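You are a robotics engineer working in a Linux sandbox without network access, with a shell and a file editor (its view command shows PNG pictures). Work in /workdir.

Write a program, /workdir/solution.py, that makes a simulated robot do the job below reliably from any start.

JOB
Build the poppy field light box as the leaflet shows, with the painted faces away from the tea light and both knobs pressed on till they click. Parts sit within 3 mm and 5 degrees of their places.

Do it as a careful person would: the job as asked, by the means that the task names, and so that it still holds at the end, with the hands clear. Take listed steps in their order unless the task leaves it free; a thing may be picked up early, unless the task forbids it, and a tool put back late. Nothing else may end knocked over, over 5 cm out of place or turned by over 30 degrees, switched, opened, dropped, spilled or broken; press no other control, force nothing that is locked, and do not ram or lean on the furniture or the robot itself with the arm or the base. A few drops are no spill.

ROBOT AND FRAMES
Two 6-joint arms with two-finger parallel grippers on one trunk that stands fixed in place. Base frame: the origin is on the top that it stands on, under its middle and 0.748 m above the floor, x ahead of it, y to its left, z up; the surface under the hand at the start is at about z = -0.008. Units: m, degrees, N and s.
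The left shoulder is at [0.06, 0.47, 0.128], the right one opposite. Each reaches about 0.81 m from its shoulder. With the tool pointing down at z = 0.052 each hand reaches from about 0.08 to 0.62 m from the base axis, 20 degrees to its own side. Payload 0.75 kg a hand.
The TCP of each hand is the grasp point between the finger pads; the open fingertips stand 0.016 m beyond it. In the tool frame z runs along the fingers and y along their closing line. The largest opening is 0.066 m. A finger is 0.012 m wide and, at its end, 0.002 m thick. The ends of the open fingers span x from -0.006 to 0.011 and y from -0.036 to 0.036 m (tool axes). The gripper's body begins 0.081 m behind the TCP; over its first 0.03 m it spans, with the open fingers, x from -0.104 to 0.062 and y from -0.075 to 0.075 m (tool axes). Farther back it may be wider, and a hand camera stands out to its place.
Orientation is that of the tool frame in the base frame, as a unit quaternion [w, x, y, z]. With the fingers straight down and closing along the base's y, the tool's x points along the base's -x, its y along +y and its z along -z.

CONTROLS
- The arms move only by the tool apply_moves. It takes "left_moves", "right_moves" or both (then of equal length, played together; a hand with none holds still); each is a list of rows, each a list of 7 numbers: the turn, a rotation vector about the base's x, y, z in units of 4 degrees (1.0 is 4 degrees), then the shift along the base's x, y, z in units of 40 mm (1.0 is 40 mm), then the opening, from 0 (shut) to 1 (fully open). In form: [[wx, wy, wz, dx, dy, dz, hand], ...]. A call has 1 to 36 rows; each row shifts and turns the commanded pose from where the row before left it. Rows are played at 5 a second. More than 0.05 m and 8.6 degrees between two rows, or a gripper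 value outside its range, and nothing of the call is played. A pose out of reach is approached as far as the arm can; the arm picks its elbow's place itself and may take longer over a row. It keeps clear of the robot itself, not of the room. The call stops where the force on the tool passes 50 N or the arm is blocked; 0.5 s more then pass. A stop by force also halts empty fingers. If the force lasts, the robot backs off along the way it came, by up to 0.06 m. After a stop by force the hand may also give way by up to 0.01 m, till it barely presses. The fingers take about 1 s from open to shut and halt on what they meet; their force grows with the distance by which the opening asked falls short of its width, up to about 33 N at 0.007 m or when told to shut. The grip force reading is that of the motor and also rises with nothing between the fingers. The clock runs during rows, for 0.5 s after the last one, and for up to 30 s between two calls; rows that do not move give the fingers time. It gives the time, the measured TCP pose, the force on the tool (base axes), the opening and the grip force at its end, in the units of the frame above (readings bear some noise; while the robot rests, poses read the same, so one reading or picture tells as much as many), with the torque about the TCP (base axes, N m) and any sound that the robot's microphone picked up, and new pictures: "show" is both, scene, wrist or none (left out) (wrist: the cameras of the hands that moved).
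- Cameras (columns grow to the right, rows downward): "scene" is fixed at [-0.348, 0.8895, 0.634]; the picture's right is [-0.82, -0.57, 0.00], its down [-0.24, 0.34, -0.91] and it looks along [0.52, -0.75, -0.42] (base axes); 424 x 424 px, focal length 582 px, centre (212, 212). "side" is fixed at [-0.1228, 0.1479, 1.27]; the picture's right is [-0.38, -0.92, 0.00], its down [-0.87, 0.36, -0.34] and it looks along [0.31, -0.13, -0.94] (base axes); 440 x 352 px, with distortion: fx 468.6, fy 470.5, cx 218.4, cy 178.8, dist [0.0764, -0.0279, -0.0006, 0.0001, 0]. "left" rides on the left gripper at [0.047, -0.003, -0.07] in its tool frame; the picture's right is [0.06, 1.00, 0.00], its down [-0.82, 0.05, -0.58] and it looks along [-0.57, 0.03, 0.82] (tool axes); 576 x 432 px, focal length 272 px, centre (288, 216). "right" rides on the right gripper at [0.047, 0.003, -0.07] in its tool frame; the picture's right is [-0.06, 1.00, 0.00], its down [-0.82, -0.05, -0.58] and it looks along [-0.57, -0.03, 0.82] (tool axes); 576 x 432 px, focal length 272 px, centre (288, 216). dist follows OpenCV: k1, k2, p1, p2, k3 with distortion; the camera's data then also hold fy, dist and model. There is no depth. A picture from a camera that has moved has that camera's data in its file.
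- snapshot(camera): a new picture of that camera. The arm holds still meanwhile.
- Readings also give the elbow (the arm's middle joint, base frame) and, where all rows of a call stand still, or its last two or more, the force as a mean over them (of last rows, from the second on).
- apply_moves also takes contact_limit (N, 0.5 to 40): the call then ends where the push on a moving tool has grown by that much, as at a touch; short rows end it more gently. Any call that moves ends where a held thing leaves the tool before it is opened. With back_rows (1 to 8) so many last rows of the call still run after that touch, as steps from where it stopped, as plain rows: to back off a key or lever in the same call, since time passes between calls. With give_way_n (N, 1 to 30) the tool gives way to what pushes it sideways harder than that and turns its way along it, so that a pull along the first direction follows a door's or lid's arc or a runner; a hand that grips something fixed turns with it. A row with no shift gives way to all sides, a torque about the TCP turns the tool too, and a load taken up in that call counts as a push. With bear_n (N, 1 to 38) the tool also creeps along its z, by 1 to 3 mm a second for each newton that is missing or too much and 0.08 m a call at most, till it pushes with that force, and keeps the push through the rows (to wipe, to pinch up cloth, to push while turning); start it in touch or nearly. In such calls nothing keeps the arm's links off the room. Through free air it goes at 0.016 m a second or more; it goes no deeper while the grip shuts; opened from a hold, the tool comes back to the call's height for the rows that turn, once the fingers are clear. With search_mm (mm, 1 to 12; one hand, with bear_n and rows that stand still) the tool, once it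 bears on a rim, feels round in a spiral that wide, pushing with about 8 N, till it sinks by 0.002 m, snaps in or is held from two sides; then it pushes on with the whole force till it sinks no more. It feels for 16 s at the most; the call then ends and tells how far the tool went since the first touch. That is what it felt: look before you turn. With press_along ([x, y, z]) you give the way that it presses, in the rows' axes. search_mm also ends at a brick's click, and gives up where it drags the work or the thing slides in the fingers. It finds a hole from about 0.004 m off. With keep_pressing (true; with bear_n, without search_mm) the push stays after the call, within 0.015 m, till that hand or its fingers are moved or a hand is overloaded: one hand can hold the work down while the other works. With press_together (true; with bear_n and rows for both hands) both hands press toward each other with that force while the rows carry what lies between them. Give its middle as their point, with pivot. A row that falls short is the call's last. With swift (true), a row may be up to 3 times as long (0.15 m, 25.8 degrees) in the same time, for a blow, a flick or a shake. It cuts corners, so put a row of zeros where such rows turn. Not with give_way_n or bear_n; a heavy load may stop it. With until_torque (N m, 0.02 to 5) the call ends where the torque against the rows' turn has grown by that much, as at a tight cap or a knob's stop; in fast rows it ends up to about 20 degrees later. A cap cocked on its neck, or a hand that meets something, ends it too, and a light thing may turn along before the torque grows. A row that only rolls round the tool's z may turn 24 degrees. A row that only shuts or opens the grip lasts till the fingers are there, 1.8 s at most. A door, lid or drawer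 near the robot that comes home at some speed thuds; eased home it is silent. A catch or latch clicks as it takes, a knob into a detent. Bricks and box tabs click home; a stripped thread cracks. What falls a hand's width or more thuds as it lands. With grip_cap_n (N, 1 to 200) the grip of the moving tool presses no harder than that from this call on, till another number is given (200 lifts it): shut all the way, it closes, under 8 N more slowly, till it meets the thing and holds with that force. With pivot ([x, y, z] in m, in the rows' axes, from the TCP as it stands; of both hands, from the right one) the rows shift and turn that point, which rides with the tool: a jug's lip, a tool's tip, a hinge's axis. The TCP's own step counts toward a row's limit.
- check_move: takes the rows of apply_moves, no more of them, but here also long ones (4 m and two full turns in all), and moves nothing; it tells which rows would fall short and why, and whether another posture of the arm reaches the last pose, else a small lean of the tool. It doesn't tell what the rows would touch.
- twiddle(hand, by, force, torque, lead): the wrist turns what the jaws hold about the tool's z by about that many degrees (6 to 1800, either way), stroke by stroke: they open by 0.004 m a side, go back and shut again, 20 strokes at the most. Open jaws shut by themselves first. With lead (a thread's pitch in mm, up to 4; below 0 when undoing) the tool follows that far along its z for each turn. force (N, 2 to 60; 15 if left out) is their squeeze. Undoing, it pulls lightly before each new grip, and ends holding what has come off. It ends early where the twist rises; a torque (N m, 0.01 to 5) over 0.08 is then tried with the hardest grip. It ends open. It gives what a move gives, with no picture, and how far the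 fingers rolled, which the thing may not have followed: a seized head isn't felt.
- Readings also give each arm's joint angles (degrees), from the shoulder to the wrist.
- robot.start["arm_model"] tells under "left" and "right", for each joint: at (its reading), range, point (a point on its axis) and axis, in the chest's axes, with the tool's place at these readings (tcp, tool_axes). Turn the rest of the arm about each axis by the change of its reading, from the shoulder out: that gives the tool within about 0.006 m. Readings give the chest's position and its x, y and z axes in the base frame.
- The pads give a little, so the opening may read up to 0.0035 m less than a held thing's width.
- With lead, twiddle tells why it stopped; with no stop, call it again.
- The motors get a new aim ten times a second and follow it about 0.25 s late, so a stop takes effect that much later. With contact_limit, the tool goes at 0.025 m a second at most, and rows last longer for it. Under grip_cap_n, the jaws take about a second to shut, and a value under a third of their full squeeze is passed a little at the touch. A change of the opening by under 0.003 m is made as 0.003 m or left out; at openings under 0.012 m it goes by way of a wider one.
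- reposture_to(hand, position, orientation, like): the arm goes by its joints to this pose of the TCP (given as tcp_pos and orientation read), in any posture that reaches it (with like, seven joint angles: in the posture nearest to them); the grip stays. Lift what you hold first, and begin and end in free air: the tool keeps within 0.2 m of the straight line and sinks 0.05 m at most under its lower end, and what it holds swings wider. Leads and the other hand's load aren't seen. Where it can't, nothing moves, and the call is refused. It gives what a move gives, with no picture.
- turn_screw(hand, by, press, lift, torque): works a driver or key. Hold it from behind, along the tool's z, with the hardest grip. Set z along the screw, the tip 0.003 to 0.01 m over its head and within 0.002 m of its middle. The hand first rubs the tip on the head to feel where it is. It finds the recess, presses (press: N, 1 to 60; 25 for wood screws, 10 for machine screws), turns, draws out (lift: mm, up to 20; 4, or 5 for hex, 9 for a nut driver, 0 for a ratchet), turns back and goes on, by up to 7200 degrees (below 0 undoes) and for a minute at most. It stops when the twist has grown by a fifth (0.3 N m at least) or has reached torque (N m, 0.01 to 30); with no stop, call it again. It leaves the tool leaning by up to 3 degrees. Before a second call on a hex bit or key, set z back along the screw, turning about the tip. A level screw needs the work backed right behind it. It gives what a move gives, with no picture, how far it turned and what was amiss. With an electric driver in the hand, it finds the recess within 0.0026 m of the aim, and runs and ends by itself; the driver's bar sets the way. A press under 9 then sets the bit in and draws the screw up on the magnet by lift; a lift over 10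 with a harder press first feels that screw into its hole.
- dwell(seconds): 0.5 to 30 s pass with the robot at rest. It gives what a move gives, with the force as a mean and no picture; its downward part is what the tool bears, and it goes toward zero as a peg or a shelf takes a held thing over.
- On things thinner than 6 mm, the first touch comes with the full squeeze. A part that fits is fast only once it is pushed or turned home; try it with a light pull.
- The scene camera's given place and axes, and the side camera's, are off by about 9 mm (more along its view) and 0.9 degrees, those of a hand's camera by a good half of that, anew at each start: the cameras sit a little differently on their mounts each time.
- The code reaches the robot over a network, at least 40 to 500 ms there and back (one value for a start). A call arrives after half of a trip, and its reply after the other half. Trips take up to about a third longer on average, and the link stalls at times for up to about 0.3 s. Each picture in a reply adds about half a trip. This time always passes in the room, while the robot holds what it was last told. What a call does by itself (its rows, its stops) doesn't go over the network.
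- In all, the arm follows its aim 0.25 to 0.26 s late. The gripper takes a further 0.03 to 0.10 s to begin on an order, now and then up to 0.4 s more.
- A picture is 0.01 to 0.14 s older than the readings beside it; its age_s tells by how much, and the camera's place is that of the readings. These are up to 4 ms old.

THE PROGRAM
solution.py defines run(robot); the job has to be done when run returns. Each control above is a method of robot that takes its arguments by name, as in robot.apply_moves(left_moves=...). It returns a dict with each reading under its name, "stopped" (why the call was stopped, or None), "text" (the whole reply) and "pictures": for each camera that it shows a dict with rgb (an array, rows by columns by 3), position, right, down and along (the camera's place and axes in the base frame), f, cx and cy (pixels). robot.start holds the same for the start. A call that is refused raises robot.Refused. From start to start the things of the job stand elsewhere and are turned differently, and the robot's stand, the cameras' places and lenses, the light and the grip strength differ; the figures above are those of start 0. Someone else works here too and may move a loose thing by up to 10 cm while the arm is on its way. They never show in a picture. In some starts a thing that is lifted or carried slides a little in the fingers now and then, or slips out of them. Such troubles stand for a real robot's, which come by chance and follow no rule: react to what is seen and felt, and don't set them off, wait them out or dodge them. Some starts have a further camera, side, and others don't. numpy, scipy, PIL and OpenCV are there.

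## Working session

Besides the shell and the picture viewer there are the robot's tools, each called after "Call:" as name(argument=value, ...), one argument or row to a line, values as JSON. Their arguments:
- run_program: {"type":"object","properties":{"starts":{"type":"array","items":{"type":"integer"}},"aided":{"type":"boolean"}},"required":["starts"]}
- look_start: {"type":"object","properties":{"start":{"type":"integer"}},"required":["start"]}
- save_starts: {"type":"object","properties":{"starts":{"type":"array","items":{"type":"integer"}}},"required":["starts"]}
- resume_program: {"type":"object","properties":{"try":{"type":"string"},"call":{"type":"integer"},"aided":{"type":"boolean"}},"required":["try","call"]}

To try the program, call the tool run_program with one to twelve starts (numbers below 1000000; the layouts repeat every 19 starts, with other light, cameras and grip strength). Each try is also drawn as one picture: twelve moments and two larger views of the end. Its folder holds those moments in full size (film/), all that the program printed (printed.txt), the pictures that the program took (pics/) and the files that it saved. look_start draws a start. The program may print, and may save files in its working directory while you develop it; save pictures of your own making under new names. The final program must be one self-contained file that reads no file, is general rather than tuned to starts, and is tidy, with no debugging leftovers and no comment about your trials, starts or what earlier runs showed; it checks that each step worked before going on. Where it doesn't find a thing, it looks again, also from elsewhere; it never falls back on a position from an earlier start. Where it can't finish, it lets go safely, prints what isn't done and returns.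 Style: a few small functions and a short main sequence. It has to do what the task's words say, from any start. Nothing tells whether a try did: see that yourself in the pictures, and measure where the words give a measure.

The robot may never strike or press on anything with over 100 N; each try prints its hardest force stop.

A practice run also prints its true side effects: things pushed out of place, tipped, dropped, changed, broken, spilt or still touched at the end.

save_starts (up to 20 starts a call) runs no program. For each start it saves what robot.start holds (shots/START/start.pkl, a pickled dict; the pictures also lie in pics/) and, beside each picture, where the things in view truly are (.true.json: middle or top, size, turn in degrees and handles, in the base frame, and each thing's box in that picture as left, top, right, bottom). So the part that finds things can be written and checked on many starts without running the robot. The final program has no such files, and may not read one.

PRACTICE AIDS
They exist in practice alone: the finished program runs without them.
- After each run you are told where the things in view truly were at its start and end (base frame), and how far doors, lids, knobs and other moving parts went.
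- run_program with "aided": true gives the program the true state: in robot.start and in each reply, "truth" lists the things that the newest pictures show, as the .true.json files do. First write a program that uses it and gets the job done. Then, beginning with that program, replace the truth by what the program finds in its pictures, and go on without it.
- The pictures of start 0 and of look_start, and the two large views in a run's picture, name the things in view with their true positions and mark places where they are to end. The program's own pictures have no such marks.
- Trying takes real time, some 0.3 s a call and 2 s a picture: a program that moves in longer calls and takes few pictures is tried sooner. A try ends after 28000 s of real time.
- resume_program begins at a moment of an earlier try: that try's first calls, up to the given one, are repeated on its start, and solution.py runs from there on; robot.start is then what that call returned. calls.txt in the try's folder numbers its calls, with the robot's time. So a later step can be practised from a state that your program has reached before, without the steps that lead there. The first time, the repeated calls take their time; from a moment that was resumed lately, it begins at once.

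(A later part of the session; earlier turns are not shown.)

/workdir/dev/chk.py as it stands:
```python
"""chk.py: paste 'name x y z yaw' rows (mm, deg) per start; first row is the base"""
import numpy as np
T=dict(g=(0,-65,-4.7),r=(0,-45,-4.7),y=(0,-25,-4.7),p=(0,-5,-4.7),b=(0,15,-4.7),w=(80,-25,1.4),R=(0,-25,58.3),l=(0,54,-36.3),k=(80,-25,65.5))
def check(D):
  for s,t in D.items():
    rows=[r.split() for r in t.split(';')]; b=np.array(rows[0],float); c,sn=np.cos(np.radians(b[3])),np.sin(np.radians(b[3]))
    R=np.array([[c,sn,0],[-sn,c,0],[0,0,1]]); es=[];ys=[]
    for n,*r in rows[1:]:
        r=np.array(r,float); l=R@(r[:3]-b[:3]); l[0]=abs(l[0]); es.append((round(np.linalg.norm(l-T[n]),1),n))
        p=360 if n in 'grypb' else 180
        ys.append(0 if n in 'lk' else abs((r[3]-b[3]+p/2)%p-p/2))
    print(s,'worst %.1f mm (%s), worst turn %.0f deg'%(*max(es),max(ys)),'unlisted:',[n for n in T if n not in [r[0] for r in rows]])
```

Call:
run_program(
  starts=[101746,305030,537365,643445,251116,96059,577029,188860,691641,760939,227082,595609],
  aided=false,
)

```text
start 101746: the program ran to its end; ended at 1259 s after 448 calls; force stops 0; side effects: none; picture: runs/053_start101746/film.png
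truly, at the start (base frame, m): grooved base middle [0.19, 0.002, 0.053], turned -97.0 degrees; green grass panel middle [0.317, 0.211, 0.046], turned -97.0 degrees; red poppy panel middle [0.21, 0.224, 0.046], turned -97.0 degrees; yellow wheat panel middle [0.353, 0.206, 0.046], turned -97.0 degrees; purple hill panel middle [0.281, 0.215, 0.046], turned -97.0 degrees; blue sky panel middle [0.246, 0.22, 0.046], turned -97.0 degrees; side wall middle [0.316, -0.166, 0.04], turned -97.0 degrees; side wall middle [0.31, -0.218, 0.04], turned -97.0 degrees; case roof middle [0.171, -0.232, 0.009], turned -97.0 degrees; electric tea light middle [0.326, -0.306, 0.015], turned -97.0 degrees; dark wooden knob middle [0.251, -0.263, 0.006], turned 105.0 degrees; dark wooden knob middle [0.263, -0.325, 0.009], turned -97.0 degrees; light box leaflet middle [0.513, -0.006, 0.123], turned -97.0 degrees; cut-out board middle [0.281, 0.215, -0.001], turned -97.0 degrees; case parts board middle [0.239, -0.24, -0.002], turned -97.0 degrees; napkin middle [0.309, -0.461, 0.018], its own corners [[0.335, -0.384, -0.008], [0.401, -0.522, -0.003], [0.263, -0.558, -0.01], [0.184, -0.4, -0.009]], 31% lying open
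truly, at the end (base frame, m): grooved base middle [0.189, -0.002, 0.053], turned -97.0 degrees; green grass panel middle [0.125, 0.006, 0.048], turned -97.0 degrees; red poppy panel middle [0.145, 0.004, 0.048], turned -97.0 degrees; yellow wheat panel middle [0.164, 0.001, 0.048], turned -97.0 degrees; purple hill panel middle [0.184, -0.002, 0.048], turned -97.0 degrees; blue sky panel middle [0.204, -0.003, 0.048], turned -97.0 degrees; side wall middle [0.173, 0.08, 0.054], turned -96.0 degrees; side wall middle [0.155, -0.078, 0.054], turned 83.0 degrees; case roof middle [0.165, 0.0, 0.111], turned -97.0 degrees; electric tea light middle [0.243, -0.007, 0.017], turned -153.0 degrees; dark wooden knob middle [0.155, -0.078, 0.119], turned -74.0 degrees; dark wooden knob middle [0.174, 0.081, 0.119], turned 88.0 degrees; yellow t-shirt middle [0.392, 0.422, 0.012], its own corners (two of the hem, then the upper outer ends) [[0.36, 0.378, -0.008], [0.337, 0.442, -0.008], [0.369, 0.473, -0.009], [0.45, 0.336, -0.009]], the middle of its top edge [0.388, 0.452, 0.02], 29% lying open; napkin middle [0.309, -0.461, 0.018], its own corners [[0.335, -0.384, -0.008], [0.401, -0.522, -0.003], [0.263, -0.558, -0.01], [0.184, -0.4, -0.009]], 31% lying open; cut-out board middle [0.281, 0.215, -0.001], turned -97.0 degrees; case parts board middle [0.239, -0.24, -0.002], turned -97.0 degrees
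The light box is built.

start 305030: the program ran to its end; ended at 545 s after 103 calls; force stops 0; side effects: none; picture: runs/053_start305030/film.png
truly, at the start (base frame, m): grooved base middle [0.184, 0.004, 0.055], turned -167.0 degrees; green grass panel middle [0.294, 0.211, 0.048], turned -95.0 degrees; red poppy panel middle [0.186, 0.22, 0.048], turned -95.0 degrees; yellow wheat panel middle [0.33, 0.208, 0.048], turned -95.0 degrees; purple hill panel middle [0.258, 0.214, 0.048], turned -95.0 degrees; blue sky panel middle [0.222, 0.217, 0.048], turned -95.0 degrees; side wall middle [0.31, -0.164, 0.042], turned -95.0 degrees; side wall middle [0.306, -0.216, 0.042], turned -95.0 degrees; case roof middle [0.168, -0.235, 0.01], turned -95.0 degrees; electric tea light middle [0.338, -0.289, 0.016], turned 30.0 degrees; dark wooden knob middle [0.266, -0.289, 0.007], turned 160.0 degrees; dark wooden knob middle [0.26, -0.25, 0.007], turned 112.0 degrees; light box leaflet middle [0.499, -0.025, 0.124], turned -95.0 degrees; cut-out board middle [0.258, 0.214, 0.001], turned -95.0 degrees; case parts board middle [0.236, -0.24, 0.0], turned -95.0 degrees; napkin middle [0.314, -0.459, 0.019], its own corners [[0.337, -0.381, -0.006], [0.407, -0.516, -0.001], [0.271, -0.558, -0.008], [0.187, -0.403, -0.007]], 31% lying open
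truly, at the end (base frame, m): grooved base middle [0.184, 0.004, 0.055], turned -167.0 degrees; green grass panel middle [0.294, 0.211, 0.048], turned -95.0 degrees; red poppy panel middle [0.186, 0.22, 0.048], turned -95.0 degrees; yellow wheat panel middle [0.33, 0.208, 0.048], turned -95.0 degrees; purple hill panel middle [0.258, 0.214, 0.048], turned -95.0 degrees; blue sky panel middle [0.222, 0.217, 0.048], turned -95.0 degrees; side wall middle [0.31, -0.164, 0.042], turned -95.0 degrees; side wall middle [0.306, -0.216, 0.042], turned -95.0 degrees; case roof middle [0.168, -0.235, 0.01], turned -95.0 degrees; electric tea light middle [0.338, -0.289, 0.016], turned 30.0 degrees; dark wooden knob middle [0.266, -0.289, 0.007], turned 160.0 degrees; dark wooden knob middle [0.26, -0.25, 0.007], turned 112.0 degrees; yellow t-shirt middle [0.366, 0.426, 0.014], its own corners (two of the hem, then the upper outer ends) [[0.335, 0.381, -0.007], [0.31, 0.444, -0.007], [0.341, 0.476, -0.007], [0.427, 0.342, -0.007]], the middle of its top edge [0.361, 0.456, 0.022], 29% lying open; napkin middle [0.314, -0.459, 0.019], its own corners [[0.337, -0.381, -0.006], [0.407, -0.516, -0.001], [0.271, -0.558, -0.008], [0.187, -0.403, -0.007]], 31% lying open; cut-out board middle [0.258, 0.214, 0.001], turned -95.0 degrees; case parts board middle [0.236, -0.24, 0.0], turned -95.0 degrees
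Not done: the base, the boards and the leaflet were not all found

start 537365: the program ran to its end; ended at 1088 s after 438 calls; force stops 0; side effects: none; picture: runs/053_start537365/film.png
truly, at the start (base frame, m): grooved base middle [0.224, 0.042, 0.053], turned -13.0 degrees; green grass panel middle [0.251, 0.258, 0.046], turned -89.0 degrees; red poppy panel middle [0.143, 0.255, 0.046], turned -89.0 degrees; yellow wheat panel middle [0.287, 0.259, 0.046], turned -89.0 degrees; purple hill panel middle [0.215, 0.257, 0.046], turned -89.0 degrees; blue sky panel middle [0.179, 0.256, 0.046], turned -89.0 degrees; side wall middle [0.321, -0.132, 0.04], turned -88.0 degrees; side wall middle [0.323, -0.184, 0.04], turned -88.0 degrees; case roof middle [0.188, -0.219, 0.009], turned -88.0 degrees; electric tea light middle [0.343, -0.285, 0.015], turned -173.0 degrees; dark wooden knob middle [0.273, -0.229, 0.006], turned -176.0 degrees; dark wooden knob middle [0.294, -0.297, 0.009], turned -88.0 degrees; light box leaflet middle [0.49, 0.031, 0.123], turned -88.0 degrees; case parts board middle [0.256, -0.217, -0.002], turned -88.0 degrees; cut-out board middle [0.215, 0.257, -0.001], turned -89.0 degrees; napkin middle [0.361, -0.424, 0.018], its own corners [[0.374, -0.344, -0.008], [0.462, -0.469, -0.003], [0.331, -0.527, -0.01], [0.229, -0.384, -0.009]], 31% lying open
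truly, at the end (base frame, m): grooved base middle [0.225, 0.042, 0.053], turned -13.0 degrees; green grass panel middle [0.21, -0.021, 0.048], turned -13.0 degrees; red poppy panel middle [0.214, -0.002, 0.048], turned -13.0 degrees; yellow wheat panel middle [0.22, 0.017, 0.048], turned -13.0 degrees; purple hill panel middle [0.224, 0.037, 0.048], turned -13.0 degrees; blue sky panel middle [0.227, 0.057, 0.048], turned -13.0 degrees; side wall middle [0.141, 0.035, 0.054], turned 167.0 degrees; side wall middle [0.298, 0.001, 0.054], turned 167.0 degrees; case roof middle [0.219, 0.017, 0.111], turned -13.0 degrees; electric tea light middle [0.236, 0.095, 0.017], turned 171.0 degrees; dark wooden knob middle [0.297, 0.0, 0.119], turned -26.0 degrees; dark wooden knob middle [0.141, 0.035, 0.119], turned 140.0 degrees; napkin middle [0.361, -0.424, 0.018], its own corners [[0.374, -0.344, -0.008], [0.462, -0.469, -0.003], [0.331, -0.527, -0.01], [0.229, -0.384, -0.009]], 31% lying open; yellow t-shirt middle [0.301, 0.461, 0.012], its own corners (two of the hem, then the upper outer ends) [[0.276, 0.412, -0.008], [0.243, 0.472, -0.008], [0.27, 0.508, -0.009], [0.372, 0.386, -0.009]], the middle of its top edge [0.292, 0.49, 0.02], 29% lying open; cut-out board middle [0.215, 0.257, -0.001], turned -89.0 degrees; case parts board middle [0.256, -0.217, -0.002], turned -88.0 degrees
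The light box is built.

start 643445: the program ran to its end; ended at 1186 s after 453 calls; force stops 0; side effects: none; picture: runs/053_start643445/film.png
truly, at the start (base frame, m): grooved base middle [0.217, 0.009, 0.06], turned -90.0 degrees; green grass panel middle [0.256, 0.24, 0.053], turned -90.0 degrees; red poppy panel middle [0.148, 0.24, 0.053], turned -90.0 degrees; yellow wheat panel middle [0.292, 0.241, 0.053], turned -90.0 degrees; purple hill panel middle [0.22, 0.24, 0.053], turned -90.0 degrees; blue sky panel middle [0.184, 0.24, 0.053], turned -90.0 degrees; side wall middle [0.321, -0.144, 0.047], turned -87.0 degrees; side wall middle [0.324, -0.196, 0.047], turned -87.0 degrees; case roof middle [0.19, -0.233, 0.016], turned -87.0 degrees; electric tea light middle [0.365, -0.246, 0.022], turned -72.0 degrees; dark wooden knob middle [0.293, -0.256, 0.016], turned -87.0 degrees; dark wooden knob middle [0.308, -0.325, 0.013], turned 32.0 degrees; light box leaflet middle [0.49, 0.059, 0.13], turned -87.0 degrees; case parts board middle [0.258, -0.23, 0.005], turned -87.0 degrees; napkin middle [0.364, -0.436, 0.025], its own corners [[0.376, -0.356, -0.001], [0.464, -0.481, 0.004], [0.334, -0.54, -0.003], [0.231, -0.397, -0.002]], 31% lying open; cut-out board middle [0.22, 0.24, 0.006], turned -90.0 degrees
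truly, at the end (base frame, m): grooved base middle [0.217, 0.008, 0.06], turned -90.0 degrees; green grass panel middle [0.152, 0.009, 0.055], turned -90.0 degrees; red poppy panel middle [0.172, 0.009, 0.055], turned -90.0 degrees; yellow wheat panel middle [0.192, 0.009, 0.055], turned -90.0 degrees; purple hill panel middle [0.212, 0.007, 0.055], turned -90.0 degrees; blue sky panel middle [0.232, 0.008, 0.055], turned -90.0 degrees; side wall middle [0.193, 0.089, 0.061], turned 90.0 degrees; side wall middle [0.191, -0.072, 0.061], turned 89.0 degrees; case roof middle [0.192, 0.009, 0.118], turned -90.0 degrees; electric tea light middle [0.27, 0.007, 0.024], turned 37.0 degrees; dark wooden knob middle [0.192, 0.088, 0.126], turned -156.0 degrees; dark wooden knob middle [0.191, -0.072, 0.126], turned -75.0 degrees; napkin middle [0.364, -0.436, 0.025], its own corners [[0.376, -0.356, -0.001], [0.464, -0.481, 0.005], [0.334, -0.54, -0.003], [0.231, -0.397, -0.002]], 30% lying open; yellow t-shirt middle [0.298, 0.448, 0.019], its own corners (two of the hem, then the upper outer ends) [[0.273, 0.399, -0.001], [0.24, 0.458, -0.001], [0.267, 0.495, -0.002], [0.37, 0.373, -0.002]], the middle of its top edge [0.289, 0.477, 0.027], 29% lying open; case parts board middle [0.257, -0.23, 0.005], turned -87.0 degrees; cut-out board middle [0.221, 0.24, 0.006], turned -90.0 degrees
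The light box is built.

start 251116: the program ran to its end; ended at 1274 s after 478 calls; force stops 0; side effects: none; picture: runs/053_start251116/film.png
truly, at the start (base frame, m): grooved base middle [0.271, 0.036, 0.053], turned -95.0 degrees; green grass panel middle [0.243, 0.245, 0.046], turned -84.0 degrees; red poppy panel middle [0.136, 0.233, 0.046], turned -84.0 degrees; yellow wheat panel middle [0.279, 0.248, 0.046], turned -84.0 degrees; purple hill panel middle [0.207, 0.241, 0.046], turned -84.0 degrees; blue sky panel middle [0.172, 0.237, 0.046], turned -84.0 degrees; side wall middle [0.334, -0.118, 0.041], turned -84.0 degrees; side wall middle [0.339, -0.17, 0.041], turned -84.0 degrees; case roof middle [0.207, -0.214, 0.009], turned -84.0 degrees; electric tea light middle [0.378, -0.223, 0.015], turned 0.0 degrees; dark wooden knob middle [0.312, -0.231, 0.009], turned -84.0 degrees; dark wooden knob middle [0.304, -0.292, 0.006], turned -129.0 degrees; light box leaflet middle [0.495, 0.046, 0.123], turned -83.0 degrees; case parts board middle [0.275, -0.207, -0.002], turned -84.0 degrees; cut-out board middle [0.207, 0.241, -0.001], turned -84.0 degrees; napkin middle [0.393, -0.407, 0.018], its own corners [[0.4, -0.326, -0.008], [0.495, -0.446, -0.002], [0.369, -0.512, -0.01], [0.258, -0.375, -0.009]], 31% lying open
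truly, at the end (base frame, m): grooved base middle [0.273, 0.034, 0.053], turned -95.0 degrees; green grass panel middle [0.208, 0.04, 0.048], turned -95.0 degrees; red poppy panel middle [0.228, 0.038, 0.048], turned -95.0 degrees; yellow wheat panel middle [0.248, 0.037, 0.048], turned -95.0 degrees; purple hill panel middle [0.268, 0.034, 0.048], turned -95.0 degrees; blue sky panel middle [0.288, 0.033, 0.048], turned -95.0 degrees; side wall middle [0.255, 0.116, 0.055], turned -95.0 degrees; side wall middle [0.24, -0.043, 0.055], turned -95.0 degrees; case roof middle [0.248, 0.036, 0.111], turned 85.0 degrees; electric tea light middle [0.326, 0.03, 0.017], turned -115.0 degrees; dark wooden knob middle [0.255, 0.116, 0.119], turned 61.0 degrees; dark wooden knob middle [0.241, -0.044, 0.119], turned -31.0 degrees; napkin middle [0.393, -0.407, 0.018], its own corners [[0.4, -0.326, -0.008], [0.495, -0.446, -0.002], [0.369, -0.512, -0.01], [0.258, -0.375, -0.009]], 30% lying open; yellow t-shirt middle [0.278, 0.473, 0.012], its own corners (two of the hem, then the upper outer ends) [[0.255, 0.422, -0.008], [0.219, 0.479, -0.008], [0.244, 0.517, -0.009], [0.353, 0.401, -0.009]], the middle of its top edge [0.267, 0.501, 0.02], 29% lying open; case parts board middle [0.275, -0.207, -0.002], turned -84.0 degrees; cut-out board middle [0.208, 0.241, -0.001], turned -84.0 degrees
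The light box is built.

start 96059: the program ran to its end; ended at 1156 s after 441 calls; force stops 0; side effects: none; picture: runs/053_start96059/film.png
truly, at the start (base frame, m): grooved base middle [0.278, 0.036, 0.061], turned -101.0 degrees; green grass panel middle [0.32, 0.262, 0.054], turned -90.0 degrees; red poppy panel middle [0.212, 0.261, 0.054], turned -90.0 degrees; yellow wheat panel middle [0.356, 0.262, 0.054], turned -90.0 degrees; purple hill panel middle [0.284, 0.262, 0.054], turned -90.0 degrees; blue sky panel middle [0.248, 0.261, 0.054], turned -90.0 degrees; side wall middle [0.371, -0.121, 0.048], turned -89.0 degrees; side wall middle [0.371, -0.173, 0.048], turned -89.0 degrees; case roof middle [0.236, -0.204, 0.016], turned -89.0 degrees; electric tea light middle [0.376, -0.293, 0.022], turned -166.0 degrees; dark wooden knob middle [0.327, -0.209, 0.013], turned 110.0 degrees; dark wooden knob middle [0.327, -0.303, 0.013], turned -4.0 degrees; case parts board middle [0.304, -0.203, 0.006], turned -89.0 degrees; light box leaflet middle [0.546, 0.036, 0.131], turned -89.0 degrees; cut-out board middle [0.284, 0.262, 0.007], turned -90.0 degrees; napkin middle [0.402, -0.414, 0.025], its own corners [[0.417, -0.334, 0.0], [0.501, -0.462, 0.005], [0.368, -0.516, -0.002], [0.271, -0.37, -0.001]], 31% lying open
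truly, at the end (base frame, m): grooved base middle [0.279, 0.038, 0.061], turned -101.0 degrees; green grass panel middle [0.215, 0.05, 0.056], turned -101.0 degrees; red poppy panel middle [0.235, 0.047, 0.056], turned -101.0 degrees; yellow wheat panel middle [0.255, 0.044, 0.056], turned -101.0 degrees; purple hill panel middle [0.274, 0.039, 0.056], turned -101.0 degrees; blue sky panel middle [0.293, 0.036, 0.056], turned -101.0 degrees; side wall middle [0.269, 0.121, 0.062], turned 79.0 degrees; side wall middle [0.239, -0.036, 0.062], turned 79.0 degrees; case roof middle [0.255, 0.042, 0.119], turned -101.0 degrees; electric tea light middle [0.332, 0.028, 0.024], turned -46.0 degrees; dark wooden knob middle [0.269, 0.121, 0.126], turned -91.0 degrees; dark wooden knob middle [0.24, -0.036, 0.126], turned -87.0 degrees; napkin middle [0.402, -0.414, 0.025], its own corners [[0.417, -0.334, 0.0], [0.501, -0.462, 0.005], [0.368, -0.516, -0.002], [0.271, -0.37, -0.001]], 30% lying open; cut-out board middle [0.284, 0.262, 0.007], turned -90.0 degrees; yellow t-shirt middle [0.371, 0.473, 0.02], its own corners (two of the hem, then the upper outer ends) [[0.344, 0.425, -0.001], [0.313, 0.485, 0.0], [0.341, 0.52, -0.001], [0.439, 0.395, -0.001]], the middle of its top edge [0.363, 0.502, 0.028], 29% lying open; case parts board middle [0.311, -0.2, 0.006], turned -89.0 degrees
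The light box is built.

start 577029: the program ran to its end; ended at 1263 s after 443 calls; force stops 0; side effects: none; picture: runs/053_start577029/film.png
truly, at the start (base frame, m): grooved base middle [0.291, 0.004, 0.059], turned -3.0 degrees; green grass panel middle [0.273, 0.228, 0.052], turned -96.0 degrees; red poppy panel middle [0.166, 0.24, 0.052], turned -96.0 degrees; yellow wheat panel middle [0.309, 0.224, 0.052], turned -96.0 degrees; purple hill panel middle [0.237, 0.232, 0.052], turned -96.0 degrees; blue sky panel middle [0.201, 0.236, 0.052], turned -96.0 degrees; side wall middle [0.346, -0.136, 0.046], turned -87.0 degrees; side wall middle [0.349, -0.188, 0.046], turned -87.0 degrees; case roof middle [0.215, -0.226, 0.014], turned -87.0 degrees; electric tea light middle [0.393, -0.304, 0.02], turned 162.0 degrees; dark wooden knob middle [0.319, -0.248, 0.014], turned -87.0 degrees; dark wooden knob middle [0.322, -0.302, 0.014], turned -87.0 degrees; napkin middle [0.391, -0.428, 0.023], its own corners [[0.402, -0.348, -0.002], [0.491, -0.471, 0.003], [0.362, -0.532, -0.004], [0.257, -0.39, -0.003]], 31% lying open; case parts board middle [0.283, -0.222, 0.004], turned -87.0 degrees; light box leaflet middle [0.514, 0.028, 0.129], turned -87.0 degrees; cut-out board middle [0.237, 0.232, 0.005], turned -96.0 degrees
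truly, at the end (base frame, m): grooved base middle [0.291, 0.004, 0.059], turned -3.0 degrees; green grass panel middle [0.288, -0.061, 0.054], turned -3.0 degrees; red poppy panel middle [0.29, -0.041, 0.054], turned -3.0 degrees; yellow wheat panel middle [0.289, -0.021, 0.054], turned -3.0 degrees; purple hill panel middle [0.29, -0.001, 0.054], turned -3.0 degrees; blue sky panel middle [0.293, 0.019, 0.054], turned -3.0 degrees; side wall middle [0.21, -0.017, 0.06], turned -3.0 degrees; side wall middle [0.37, -0.026, 0.06], turned -3.0 degrees; case roof middle [0.289, -0.021, 0.117], turned -3.0 degrees; electric tea light middle [0.295, 0.058, 0.022], turned -79.0 degrees; dark wooden knob middle [0.37, -0.025, 0.124], turned 112.0 degrees; dark wooden knob middle [0.21, -0.017, 0.124], turned 50.0 degrees; napkin middle [0.391, -0.428, 0.023], its own corners [[0.402, -0.348, -0.002], [0.491, -0.471, 0.003], [0.362, -0.532, -0.004], [0.257, -0.39, -0.003]], 31% lying open; yellow t-shirt middle [0.319, 0.456, 0.018], its own corners (two of the hem, then the upper outer ends) [[0.295, 0.407, -0.003], [0.261, 0.466, -0.002], [0.288, 0.503, -0.003], [0.391, 0.382, -0.003]], the middle of its top edge [0.31, 0.485, 0.026], 29% lying open; case parts board middle [0.283, -0.222, 0.004], turned -87.0 degrees; cut-out board middle [0.237, 0.232, 0.005], turned -96.0 degrees
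The light box is built.

start 188860: the program ran to its end; ended at 1136 s after 440 calls; force stops 0; side effects: none; picture: runs/053_start188860/film.png
truly, at the start (base frame, m): grooved base middle [0.262, 0.016, 0.055], turned -85.0 degrees; green grass panel middle [0.294, 0.231, 0.048], turned -85.0 degrees; red poppy panel middle [0.186, 0.221, 0.048], turned -85.0 degrees; yellow wheat panel middle [0.33, 0.234, 0.048], turned -85.0 degrees; purple hill panel middle [0.258, 0.227, 0.048], turned -85.0 degrees; blue sky panel middle [0.222, 0.224, 0.048], turned -85.0 degrees; side wall middle [0.358, -0.13, 0.042], turned -88.0 degrees; side wall middle [0.36, -0.182, 0.042], turned -88.0 degrees; case roof middle [0.225, -0.217, 0.01], turned -88.0 degrees; electric tea light middle [0.389, -0.266, 0.016], turned -88.0 degrees; dark wooden knob middle [0.353, -0.217, 0.007], turned 97.0 degrees; dark wooden knob middle [0.33, -0.295, 0.01], turned -88.0 degrees; light box leaflet middle [0.532, 0.031, 0.124], turned -89.0 degrees; cut-out board middle [0.258, 0.227, 0.001], turned -85.0 degrees; case parts board middle [0.293, -0.215, 0.0], turned -88.0 degrees; napkin middle [0.397, -0.422, 0.019], its own corners [[0.41, -0.343, -0.006], [0.497, -0.468, -0.001], [0.366, -0.526, -0.008], [0.265, -0.382, -0.008]], 31% lying open
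truly, at the end (base frame, m): grooved base middle [0.263, 0.014, 0.055], turned -85.0 degrees; green grass panel middle [0.198, 0.009, 0.05], turned -85.0 degrees; red poppy panel middle [0.218, 0.01, 0.05], turned -85.0 degrees; yellow wheat panel middle [0.238, 0.013, 0.05], turned -85.0 degrees; purple hill panel middle [0.258, 0.013, 0.05], turned -85.0 degrees; blue sky panel middle [0.278, 0.016, 0.05], turned -85.0 degrees; side wall middle [0.231, 0.092, 0.056], turned 95.0 degrees; side wall middle [0.245, -0.069, 0.056], turned -85.0 degrees; case roof middle [0.238, 0.012, 0.113], turned -85.0 degrees; electric tea light middle [0.317, 0.019, 0.018], turned 129.0 degrees; dark wooden knob middle [0.245, -0.068, 0.12], turned -68.0 degrees; dark wooden knob middle [0.231, 0.092, 0.12], turned 66.0 degrees; napkin middle [0.397, -0.422, 0.019], its own corners [[0.41, -0.343, -0.006], [0.497, -0.468, -0.001], [0.366, -0.526, -0.008], [0.265, -0.382, -0.008]], 31% lying open; yellow t-shirt middle [0.343, 0.463, 0.014], its own corners (two of the hem, then the upper outer ends) [[0.317, 0.414, -0.007], [0.285, 0.474, -0.007], [0.312, 0.51, -0.007], [0.414, 0.387, -0.007]], the middle of its top edge [0.334, 0.491, 0.022], 29% lying open; cut-out board middle [0.26, 0.228, 0.001], turned -84.0 degrees; case parts board middle [0.293, -0.215, 0.0], turned -88.0 degrees
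The light box is built.

start 691641: the program ran to its end; ended at 1148 s after 447 calls; force stops 0; side effects: none; picture: runs/053_start691641/film.png
truly, at the start (base frame, m): grooved base middle [0.181, -0.007, 0.061], turned 169.0 degrees; green grass panel middle [0.282, 0.203, 0.054], turned -89.0 degrees; red poppy panel middle [0.174, 0.201, 0.054], turned -89.0 degrees; yellow wheat panel middle [0.318, 0.204, 0.054], turned -89.0 degrees; purple hill panel middle [0.246, 0.202, 0.054], turned -89.0 degrees; blue sky panel middle [0.21, 0.202, 0.054], turned -89.0 degrees; side wall middle [0.342, -0.166, 0.048], turned -89.0 degrees; side wall middle [0.343, -0.218, 0.048], turned -89.0 degrees; case roof middle [0.208, -0.25, 0.016], turned -89.0 degrees; electric tea light middle [0.371, -0.302, 0.022], turned -89.0 degrees; dark wooden knob middle [0.31, -0.276, 0.016], turned -89.0 degrees; dark wooden knob middle [0.312, -0.33, 0.016], turned -89.0 degrees; case parts board middle [0.276, -0.249, 0.006], turned -89.0 degrees; light box leaflet middle [0.519, -0.053, 0.131], turned -89.0 degrees; cut-out board middle [0.246, 0.202, 0.007], turned -89.0 degrees; napkin middle [0.376, -0.458, 0.025], its own corners [[0.391, -0.379, 0.0], [0.475, -0.506, 0.005], [0.344, -0.561, -0.002], [0.244, -0.416, -0.001]], 31% lying open
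truly, at the end (base frame, m): grooved base middle [0.23, -0.027, 0.061], turned 169.0 degrees; green grass panel middle [0.242, 0.037, 0.056], turned 169.0 degrees; red poppy panel middle [0.238, 0.018, 0.056], turned 169.0 degrees; yellow wheat panel middle [0.234, -0.002, 0.056], turned 169.0 degrees; purple hill panel middle [0.231, -0.022, 0.056], turned 169.0 degrees; blue sky panel middle [0.228, -0.042, 0.056], turned 169.0 degrees; side wall middle [0.156, 0.013, 0.062], turned -12.0 degrees; side wall middle [0.313, -0.018, 0.062], turned 169.0 degrees; case roof middle [0.235, -0.003, 0.119], turned -11.0 degrees; electric tea light middle [0.221, -0.08, 0.024], turned -40.0 degrees; dark wooden knob middle [0.156, 0.013, 0.126], turned -58.0 degrees; dark wooden knob middle [0.313, -0.017, 0.126], turned 120.0 degrees; yellow t-shirt middle [0.336, 0.428, 0.02], its own corners (two of the hem, then the upper outer ends) [[0.309, 0.379, -0.001], [0.278, 0.439, 0.0], [0.306, 0.475, -0.001], [0.405, 0.35, -0.001]], the middle of its top edge [0.328, 0.456, 0.028], 29% lying open; napkin middle [0.376, -0.458, 0.025], its own corners [[0.391, -0.379, 0.0], [0.475, -0.506, 0.005], [0.344, -0.561, -0.002], [0.244, -0.416, -0.001]], 31% lying open; case parts board middle [0.276, -0.249, 0.006], turned -89.0 degrees; cut-out board middle [0.248, 0.202, 0.007], turned -89.0 degrees
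The light box is built.

start 760939: the program ran to its end; ended at 1043 s after 418 calls; force stops 0; side effects: none; picture: runs/053_start760939/film.png
truly, at the start (base frame, m): grooved base middle [0.294, -0.021, 0.057], turned -85.0 degrees; green grass panel middle [0.314, 0.219, 0.051], turned -79.0 degrees; red poppy panel middle [0.208, 0.199, 0.051], turned -79.0 degrees; yellow wheat panel middle [0.349, 0.226, 0.051], turned -79.0 degrees; purple hill panel middle [0.278, 0.213, 0.051], turned -79.0 degrees; blue sky panel middle [0.243, 0.206, 0.051], turned -79.0 degrees; side wall middle [0.395, -0.168, 0.045], turned -84.0 degrees; side wall middle [0.4, -0.22, 0.045], turned -84.0 degrees; case roof middle [0.268, -0.263, 0.013], turned -84.0 degrees; electric tea light middle [0.434, -0.302, 0.019], turned -84.0 degrees; dark wooden knob middle [0.372, -0.281, 0.013], turned -84.0 degrees; dark wooden knob middle [0.377, -0.335, 0.013], turned -84.0 degrees; light box leaflet middle [0.555, 0.004, 0.127], turned -84.0 degrees; cut-out board middle [0.278, 0.213, 0.004], turned -79.0 degrees; case parts board middle [0.335, -0.256, 0.003], turned -84.0 degrees; napkin middle [0.452, -0.457, 0.022], its own corners [[0.46, -0.377, -0.003], [0.554, -0.497, 0.002], [0.427, -0.562, -0.005], [0.317, -0.425, -0.005]], 31% lying open
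truly, at the end (base frame, m): grooved base middle [0.295, -0.023, 0.057], turned -84.0 degrees; green grass panel middle [0.23, -0.03, 0.053], turned -84.0 degrees; red poppy panel middle [0.25, -0.027, 0.053], turned -84.0 degrees; yellow wheat panel middle [0.27, -0.025, 0.053], turned -84.0 degrees; purple hill panel middle [0.29, -0.023, 0.053], turned -84.0 degrees; blue sky panel middle [0.31, -0.021, 0.053], turned -84.0 degrees; side wall middle [0.261, 0.054, 0.059], turned -84.0 degrees; side wall middle [0.279, -0.106, 0.059], turned 95.0 degrees; case roof middle [0.27, -0.026, 0.116], turned 95.0 degrees; electric tea light middle [0.349, -0.017, 0.021], turned 130.0 degrees; dark wooden knob middle [0.278, -0.105, 0.123], turned -127.0 degrees; dark wooden knob middle [0.262, 0.054, 0.123], turned 92.0 degrees; yellow t-shirt middle [0.343, 0.423, 0.017], its own corners (two of the hem, then the upper outer ends) [[0.32, 0.373, -0.004], [0.284, 0.43, -0.004], [0.309, 0.468, -0.005], [0.418, 0.351, -0.004]], the middle of its top edge [0.333, 0.451, 0.024], 29% lying open; case parts board middle [0.335, -0.256, 0.003], turned -84.0 degrees; napkin middle [0.452, -0.457, 0.022], its own corners [[0.46, -0.377, -0.003], [0.554, -0.497, 0.002], [0.427, -0.562, -0.005], [0.317, -0.425, -0.005]], 31% lying open; cut-out board middle [0.278, 0.212, 0.004], turned -79.0 degrees
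The light box is built.

start 227082: the program ran to its end; ended at 1101 s after 412 calls; force stops 0; side effects: none; picture: runs/053_start227082/film.png
truly, at the start (base frame, m): grooved base middle [0.272, 0.019, 0.058], turned -173.0 degrees; green grass panel middle [0.287, 0.223, 0.051], turned -92.0 degrees; red poppy panel middle [0.179, 0.226, 0.051], turned -92.0 degrees; yellow wheat panel middle [0.323, 0.222, 0.051], turned -92.0 degrees; purple hill panel middle [0.251, 0.224, 0.051], turned -92.0 degrees; blue sky panel middle [0.215, 0.225, 0.051], turned -92.0 degrees; side wall middle [0.328, -0.148, 0.045], turned -92.0 degrees; side wall middle [0.327, -0.2, 0.045], turned -92.0 degrees; case roof middle [0.19, -0.226, 0.013], turned -92.0 degrees; electric tea light middle [0.324, -0.27, 0.019], turned 46.0 degrees; dark wooden knob middle [0.329, -0.326, 0.01], turned 21.0 degrees; dark wooden knob middle [0.265, -0.317, 0.01], turned -149.0 degrees; light box leaflet middle [0.511, 0.022, 0.127], turned -91.0 degrees; case parts board middle [0.258, -0.228, 0.003], turned -92.0 degrees; cut-out board middle [0.251, 0.224, 0.004], turned -92.0 degrees; napkin middle [0.348, -0.442, 0.022], its own corners [[0.367, -0.363, -0.003], [0.445, -0.494, 0.002], [0.311, -0.543, -0.005], [0.219, -0.393, -0.005]], 31% lying open
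truly, at the end (base frame, m): grooved base middle [0.272, 0.019, 0.058], turned -173.0 degrees; green grass panel middle [0.263, 0.083, 0.053], turned -173.0 degrees; red poppy panel middle [0.265, 0.063, 0.053], turned -173.0 degrees; yellow wheat panel middle [0.268, 0.044, 0.053], turned -173.0 degrees; purple hill panel middle [0.27, 0.024, 0.053], turned -173.0 degrees; blue sky panel middle [0.273, 0.004, 0.053], turned -173.0 degrees; side wall middle [0.348, 0.053, 0.059], turned 8.0 degrees; side wall middle [0.189, 0.034, 0.059], turned -173.0 degrees; case roof middle [0.269, 0.044, 0.116], turned 7.0 degrees; electric tea light middle [0.278, -0.034, 0.021], turned 33.0 degrees; dark wooden knob middle [0.189, 0.034, 0.123], turned 33.0 degrees; dark wooden knob middle [0.348, 0.054, 0.123], turned -92.0 degrees; napkin middle [0.348, -0.442, 0.022], its own corners [[0.367, -0.363, -0.003], [0.445, -0.494, 0.002], [0.311, -0.543, -0.005], [0.219, -0.393, -0.005]], 31% lying open; yellow t-shirt middle [0.351, 0.445, 0.017], its own corners (two of the hem, then the upper outer ends) [[0.322, 0.398, -0.004], [0.294, 0.459, -0.004], [0.323, 0.493, -0.004], [0.417, 0.364, -0.004]], the middle of its top edge [0.344, 0.474, 0.025], 29% lying open; cut-out board middle [0.25, 0.224, 0.004], turned -92.0 degrees; case parts board middle [0.258, -0.229, 0.003], turned -92.0 degrees
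The light box is built.

start 595609: the program ran to its end; ended at 1274 s after 458 calls; force stops 0; side effects: none; picture: runs/053_start595609/film.png
truly, at the start (base frame, m): grooved base middle [0.308, 0.006, 0.059], turned -84.0 degrees; green grass panel middle [0.344, 0.223, 0.052], turned -87.0 degrees; red poppy panel middle [0.236, 0.218, 0.052], turned -87.0 degrees; yellow wheat panel middle [0.379, 0.225, 0.052], turned -87.0 degrees; purple hill panel middle [0.308, 0.221, 0.052], turned -87.0 degrees; blue sky panel middle [0.272, 0.22, 0.052], turned -87.0 degrees; side wall middle [0.421, -0.139, 0.046], turned -84.0 degrees; side wall middle [0.426, -0.191, 0.046], turned -84.0 degrees; case roof middle [0.294, -0.234, 0.014], turned -84.0 degrees; electric tea light middle [0.475, -0.292, 0.02], turned -74.0 degrees; dark wooden knob middle [0.398, -0.252, 0.014], turned -84.0 degrees; dark wooden knob middle [0.403, -0.305, 0.014], turned -84.0 degrees; cut-out board middle [0.308, 0.221, 0.005], turned -87.0 degrees; light box leaflet middle [0.579, 0.061, 0.128], turned -85.0 degrees; case parts board middle [0.361, -0.227, 0.004], turned -84.0 degrees; napkin middle [0.478, -0.428, 0.023], its own corners [[0.486, -0.348, -0.002], [0.58, -0.468, 0.003], [0.453, -0.533, -0.004], [0.343, -0.396, -0.004]], 31% lying open
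truly, at the end (base frame, m): grooved base middle [0.308, 0.009, 0.059], turned -84.0 degrees; green grass panel middle [0.243, 0.002, 0.054], turned -84.0 degrees; red poppy panel middle [0.263, 0.005, 0.054], turned -84.0 degrees; yellow wheat panel middle [0.283, 0.007, 0.054], turned -84.0 degrees; purple hill panel middle [0.303, 0.009, 0.054], turned -84.0 degrees; blue sky panel middle [0.322, 0.011, 0.054], turned -84.0 degrees; side wall middle [0.273, 0.085, 0.06], turned -84.0 degrees; side wall middle [0.291, -0.073, 0.06], turned 96.0 degrees; case roof middle [0.283, 0.007, 0.117], turned -84.0 degrees; electric tea light middle [0.361, 0.015, 0.022], turned 163.0 degrees; dark wooden knob middle [0.292, -0.073, 0.124], turned 132.0 degrees; dark wooden knob middle [0.274, 0.086, 0.124], turned 50.0 degrees; yellow t-shirt middle [0.369, 0.452, 0.018], its own corners (two of the hem, then the upper outer ends) [[0.346, 0.402, -0.003], [0.31, 0.459, -0.003], [0.335, 0.497, -0.003], [0.444, 0.38, -0.003]], the middle of its top edge [0.358, 0.48, 0.026], 29% lying open; napkin middle [0.478, -0.428, 0.023], its own corners [[0.486, -0.348, -0.002], [0.58, -0.468, 0.003], [0.453, -0.533, -0.004], [0.343, -0.396, -0.004]], 31% lying open; case parts board middle [0.361, -0.227, 0.004], turned -84.0 degrees; cut-out board middle [0.308, 0.221, 0.005], turned -87.0 degrees
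The light box is built.
```

```bash
cd /workdir/dev; cat > /tmp/c53.py <<'E'
import sys; sys.path.insert(0,'/workdir/dev')
from chk import check
check({
101746:"189 -2 53 -97;g 125 6 48 -97;r 145 4 48 -97;y 164 1 48 -97;p 184 -2 48 -97;b 204 -3 48 -97;w 173 80 54 -96;w 155 -78 54 83;R 165 0 111 -97;l 243 -7 17 0;k 155 -78 119 0;k 174 81 119 0",
537365:"225 42 53 -13;g 210 -21 48 -13;r 214 -2 48 -13;y 220 17 48 -13;p 224 37 48 -13;b 227 57 48 -13;w 141 35 54 167;w 298 1 54 167;R 219 17 111 -13;l 236 95 17 0;k 297 0 119 0;k 141 35 119 0",
643445:"217 8 60 -90;g 152 9 55 -90;r 172 9 55 -90;y 192 9 55 -90;p 212 7 55 -90;b 232 8 55 -90;w 193 89 61 90;w 191 -72 61 89;R 192 9 118 -90;l 270 7 24 0;k 192 88 126 0;k 191 -72 126 0",
251116:"273 34 53 -95;g 208 40 48 -95;r 228 38 48 -95;y 248 37 48 -95;p 268 34 48 -95;b 288 33 48 -95;w 255 116 55 -95;w 240 -43 55 -95;R 248 36 111 85;l 326 30 17 0;k 255 116 119 0;k 241 -44 119 0",
96059:"279 38 61 -101;g 215 50 56 -101;r 235 47 56 -101;y 255 44 56 -101;p 274 39 56 -101;b 293 36 56 -101;w 269 121 62 79;w 239 -36 62 79;R 255 42 119 -101;l 332 28 24 0;k 269 121 126 0;k 240 -36 126 0",
577029:"291 4 59 -3;g 288 -61 54 -3;r 290 -41 54 -3;y 289 -21 54 -3;p 290 -1 54 -3;b 293 19 54 -3;w 210 -17 60 -3;w 370 -26 60 -3;R 289 -21 117 -3;l 295 58 22 0;k 370 -25 124 0;k 210 -17 124 0",
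188860:"263 14 55 -85;g 198 9 50 -85;r 218 10 50 -85;y 238 13 50 -85;p 258 13 50 -85;b 278 16 50 -85;w 231 92 56 95;w 245 -69 56 -85;R 238 12 113 -85;l 317 19 18 0;k 245 -68 120 0;k 231 92 120 0",
691641:"230 -27 61 169;g 242 37 56 169;r 238 18 56 169;y 234 -2 56 169;p 231 -22 56 169;b 228 -42 56 169;w 156 13 62 -12;w 313 -18 62 169;R 235 -3 119 -11;l 221 -80 24 0;k 156 13 126 0;k 313 -17 126 0",
760939:"295 -23 57 -84;g 230 -30 53 -84;r 250 -27 53 -84;y 270 -25 53 -84;p 290 -23 53 -84;b 310 -21 53 -84;w 261 54 59 -84;w 279 -106 59 95;R 270 -26 116 95;l 349 -17 21 0;k 278 -105 123 0;k 262 54 123 0",
227082:"272 19 58 -173;g 263 83 53 -173;r 265 63 53 -173;y 268 44 53 -173;p 270 24 53 -173;b 273 4 53 -173;w 348 53 59 8;w 189 34 59 -173;R 269 44 116 7;l 278 -34 21 0;k 189 34 123 0;k 348 54 123 0",
595609:"308 9 59 -84;g 243 2 54 -84;r 263 5 54 -84;y 283 7 54 -84;p 303 9 54 -84;b 322 11 54 -84;w 273 85 60 -84;w 291 -73 60 96;R 283 7 117 -84;l 361 15 22 0;k 292 -73 124 0;k 274 86 124 0",
})
E
python3 /tmp/c53.py
```

```text
101746 worst 1.7 mm (l), worst turn 1 deg unlisted: []
537365 worst 1.6 mm (w), worst turn 0 deg unlisted: []
643445 worst 1.5 mm (w), worst turn 1 deg unlisted: []
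251116 worst 1.4 mm (w), worst turn 0 deg unlisted: []
96059 worst 1.4 mm (y), worst turn 0 deg unlisted: []
577029 worst 1.4 mm (r), worst turn 0 deg unlisted: []
188860 worst 1.2 mm (y), worst turn 0 deg unlisted: []
691641 worst 1.5 mm (l), worst turn 1 deg unlisted: []
760939 worst 1.1 mm (w), worst turn 1 deg unlisted: []
227082 worst 1.7 mm (r), worst turn 1 deg unlisted: []
595609 worst 2.1 mm (w), worst turn 0 deg unlisted: []
```

View /workdir/runs/053_start305030/film.png

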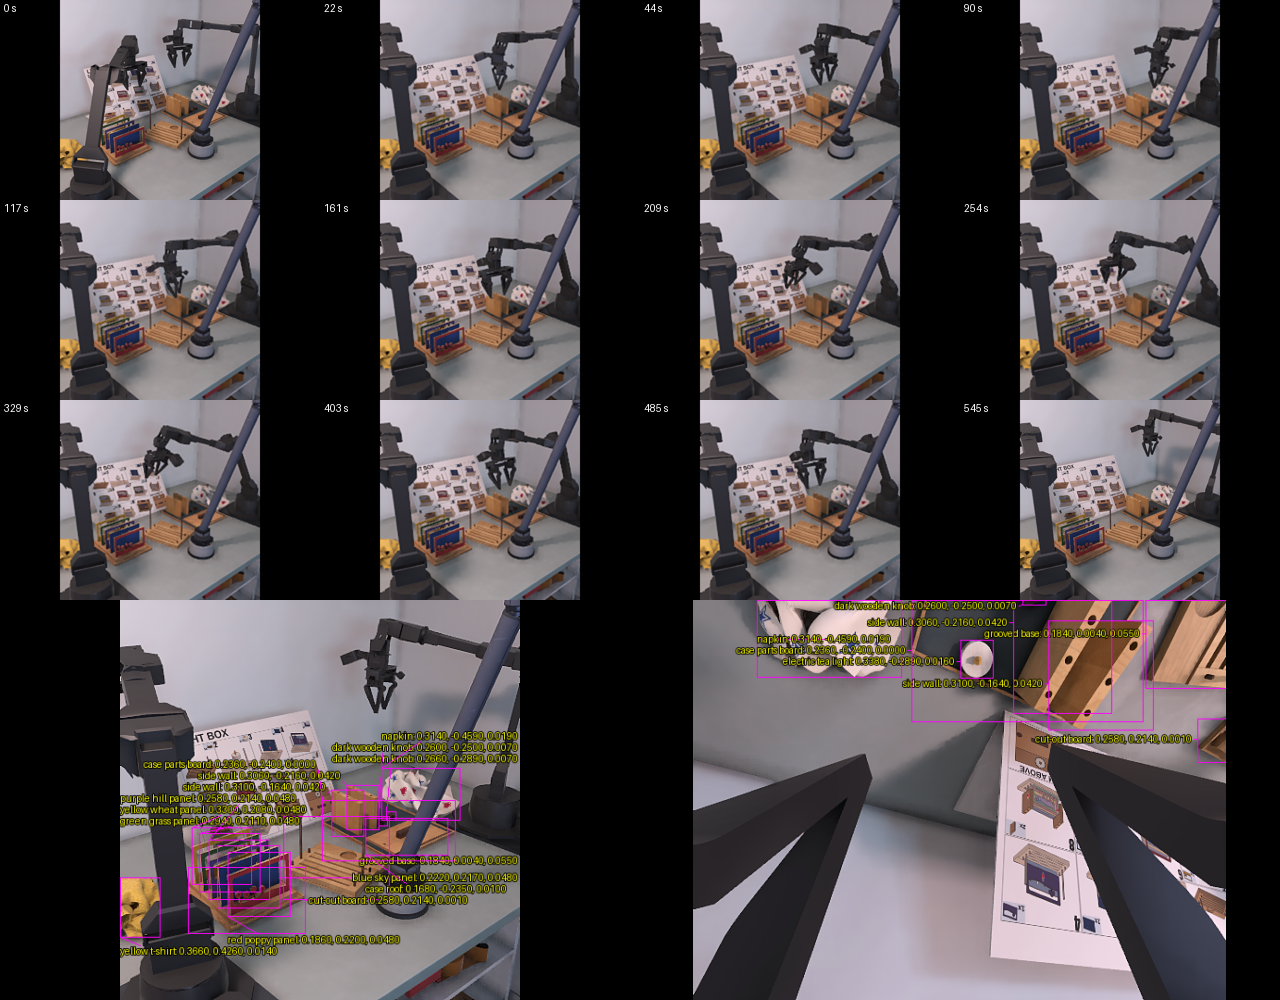

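```bash
cd /workdir; ls src; wc -l src/*; cat dev/build.sh; cat dev/sol_wrap.py; cat dev/cfg.json; grep -n "^def \|^class " src/*.py | awk -F: '{print $1": "$3}' | cut -c1-110
```

```text
a_geom.py
b_scene.py
c_arm.py
d_vision.py
e_motion.py
f_survey.py
g_job.py
h_handle.py
z_main.py
  232 src/a_geom.py
   96 src/b_scene.py
  199 src/c_arm.py
  244 src/d_vision.py
  171 src/e_motion.py
  213 src/f_survey.py
  145 src/g_job.py
  337 src/h_handle.py
   58 src/z_main.py
 1695 total
#!/bin/bash
cd /workdir/src && cat [a-z]_*.py > /workdir/dev/prog.py
import os, sys
os.environ['OMP_NUM_THREADS']=os.environ['OPENBLAS_NUM_THREADS']='1'
sys.path.insert(0,'/workdir/dev')
import wrap
def run(robot): wrap.main(robot)
{}
src/a_geom.py: class Trouble(Exception)
src/a_geom.py: def shift(x=0.0, y=0.0, z=0.0)
src/a_geom.py: def turn(axis, degrees)
src/a_geom.py: def carry(pose, points)
src/a_geom.py: def pose_of(twist)
src/a_geom.py: def twist_of(pose)
src/a_geom.py: def adjoint(pose)
src/a_geom.py: def spread(degrees, mm, about=np.eye(4))
src/a_geom.py: def unit(vectors)
src/a_geom.py: def heading(pose)
src/a_geom.py: def solid(corners)
src/a_geom.py: def block(xs, ys, zs)
src/a_geom.py: def circle(x, y, z, radius, count)
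src/a_geom.py: def post(x, y, zs, radius)
src/a_geom.py: def line(start, end, step=6)
src/a_geom.py: def loop(corners, step=6)
src/a_geom.py: def frame(xs, ys, z, step=6)
src/a_geom.py: def box(xs, ys, zs, step=6)
src/a_geom.py: def ring(x, y, z, radius)
src/a_geom.py: def lathe(x, y, profile)
src/a_geom.py: def grid(xs, ys, zs, step=18)
src/a_geom.py: class Shape
src/a_geom.py: def flattened(points, eye, ray)
src/a_geom.py: def base_shape()
src/a_geom.py: def board_shape(x, y, edges=(), solids=())
src/a_geom.py: def slab_shape(x, y, height, holes=(), colour='wood', edges=(), solids=())
src/a_geom.py: def leaflet_shape()
src/b_scene.py: class Body
src/b_scene.py: class Scene
src/b_scene.py: def hidden(points, eye, solids, skin=0.4)
src/b_scene.py: def distance(points, solids)
src/c_arm.py: def finger_size(z)
src/c_arm.py: def hand_balls(opening)
src/c_arm.py: def finger_solid(side)
src/c_arm.py: class Arm(Body)
src/d_vision.py: class View
src/d_vision.py: def screens(scene, without=())
src/d_vision.py: def snap(arm)
src/d_vision.py: def information(view, bodies)
src/d_vision.py: def rough_fits(body, views, colour)
src/d_vision.py: def fine_fit(body, views, colour, error)
src/d_vision.py: def locate(body, views, guesses=(), need=None)
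src/e_motion.py: def gaps(arm, q, opening, without=(), laden=True, alone=False)
src/e_motion.py: def clearance(*arguments, **options)
src/e_motion.py: def strain(q)
src/e_motion.py: def route(arm, goal, opening, margin)
src/e_motion.py: def eased(count)
src/e_motion.py: def travel(arm, goal, grip=None)
src/e_motion.py: def glide(arm, tool, step=12, grip=None, free=True)
src/e_motion.py: def settle(arm, tool, points, tolerance, rounds=5, weights=(1, 1, 0.4))
src/e_motion.py: def rise(arm, height)
src/e_motion.py: def park(arm)
src/e_motion.py: def viewpoints(arm, target, distances, elevations)
src/e_motion.py: def look(arm, target, merit, distances=(190, 300), elevations=(15, 85), shoot=True)
src/f_survey.py: class Kit(Scene)
src/f_survey.py: def guesses_for(kit, body, centre, size)
src/f_survey.py: def region(centre, size, step)
src/f_survey.py: def resting(body, degrees, mm)
src/f_survey.py: def lay(kit, part)
src/f_survey.py: def spot(kit, body, view, centre, size)
src/f_survey.py: def track(kit, view, bodies)
src/f_survey.py: def find(kit, arm, bodies, centre, size, looks=4)
src/f_survey.py: def study(kit, arm, bodies)
src/f_survey.py: def paint_costs(samples)
src/f_survey.py: def name_panels(kit)
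src/f_survey.py: def calibrate(kit)
src/f_survey.py: def survey(kit)
src/g_job.py: class Handling
src/g_job.py: def down(*heights)
src/g_job.py: def corner_first(x, z)
src/g_job.py: def holds(arm, part, pose, lift, slack, back=shift(z=-30))
src/g_job.py: def pickings(arm, part, pose, lift=0)
src/g_job.py: def righting(part)
src/g_job.py: def best_way(part, starts, ends)
src/g_job.py: def free_slots(kit, panel)
src/g_job.py: def free_spots(kit, part)
src/g_job.py: def plan(kit, part, seat)
src/h_handle.py: def search(kit, body)
src/h_handle.py: def confirm(kit, panel)
src/h_handle.py: def refit(kit, body, views, spreads)
src/h_handle.py: def check(kit, body, views)
src/h_handle.py: def pick(kit, arm, part)
src/h_handle.py: def let_go(arm, part)
src/h_handle.py: def hold(kit, arm, part)
src/h_handle.py: def sliding(part, degrees, mm)
src/h_handle.py: def watch(kit, arm, part, place, heights)
src/h_handle.py: def measure(kit, arm, part, own=False)
src/h_handle.py: def offset(part, place)
src/h_handle.py: def align(arm, part, place, tolerance)
src/h_handle.py: def lower(arm, part, place)
src/h_handle.py: def enter(kit, arm, part, parent, way)
src/h_handle.py: def fit(kit, arm, part, parent, seat)
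src/h_handle.py: def touch(kit, part, pose)
src/h_handle.py: def press(kit, knob)
src/h_handle.py: def straighten(kit)
src/h_handle.py: def seated(kit, part, seat)
src/h_handle.py: def get_clear(kit, arm)
src/h_handle.py: def move(kit, part, seat)
src/h_handle.py: def install(kit, part, seat)
src/z_main.py: def steps(kit)
src/z_main.py: def put_back(kit, arm, part)
src/z_main.py: def withdraw(kit)
src/z_main.py: def run(robot)
```

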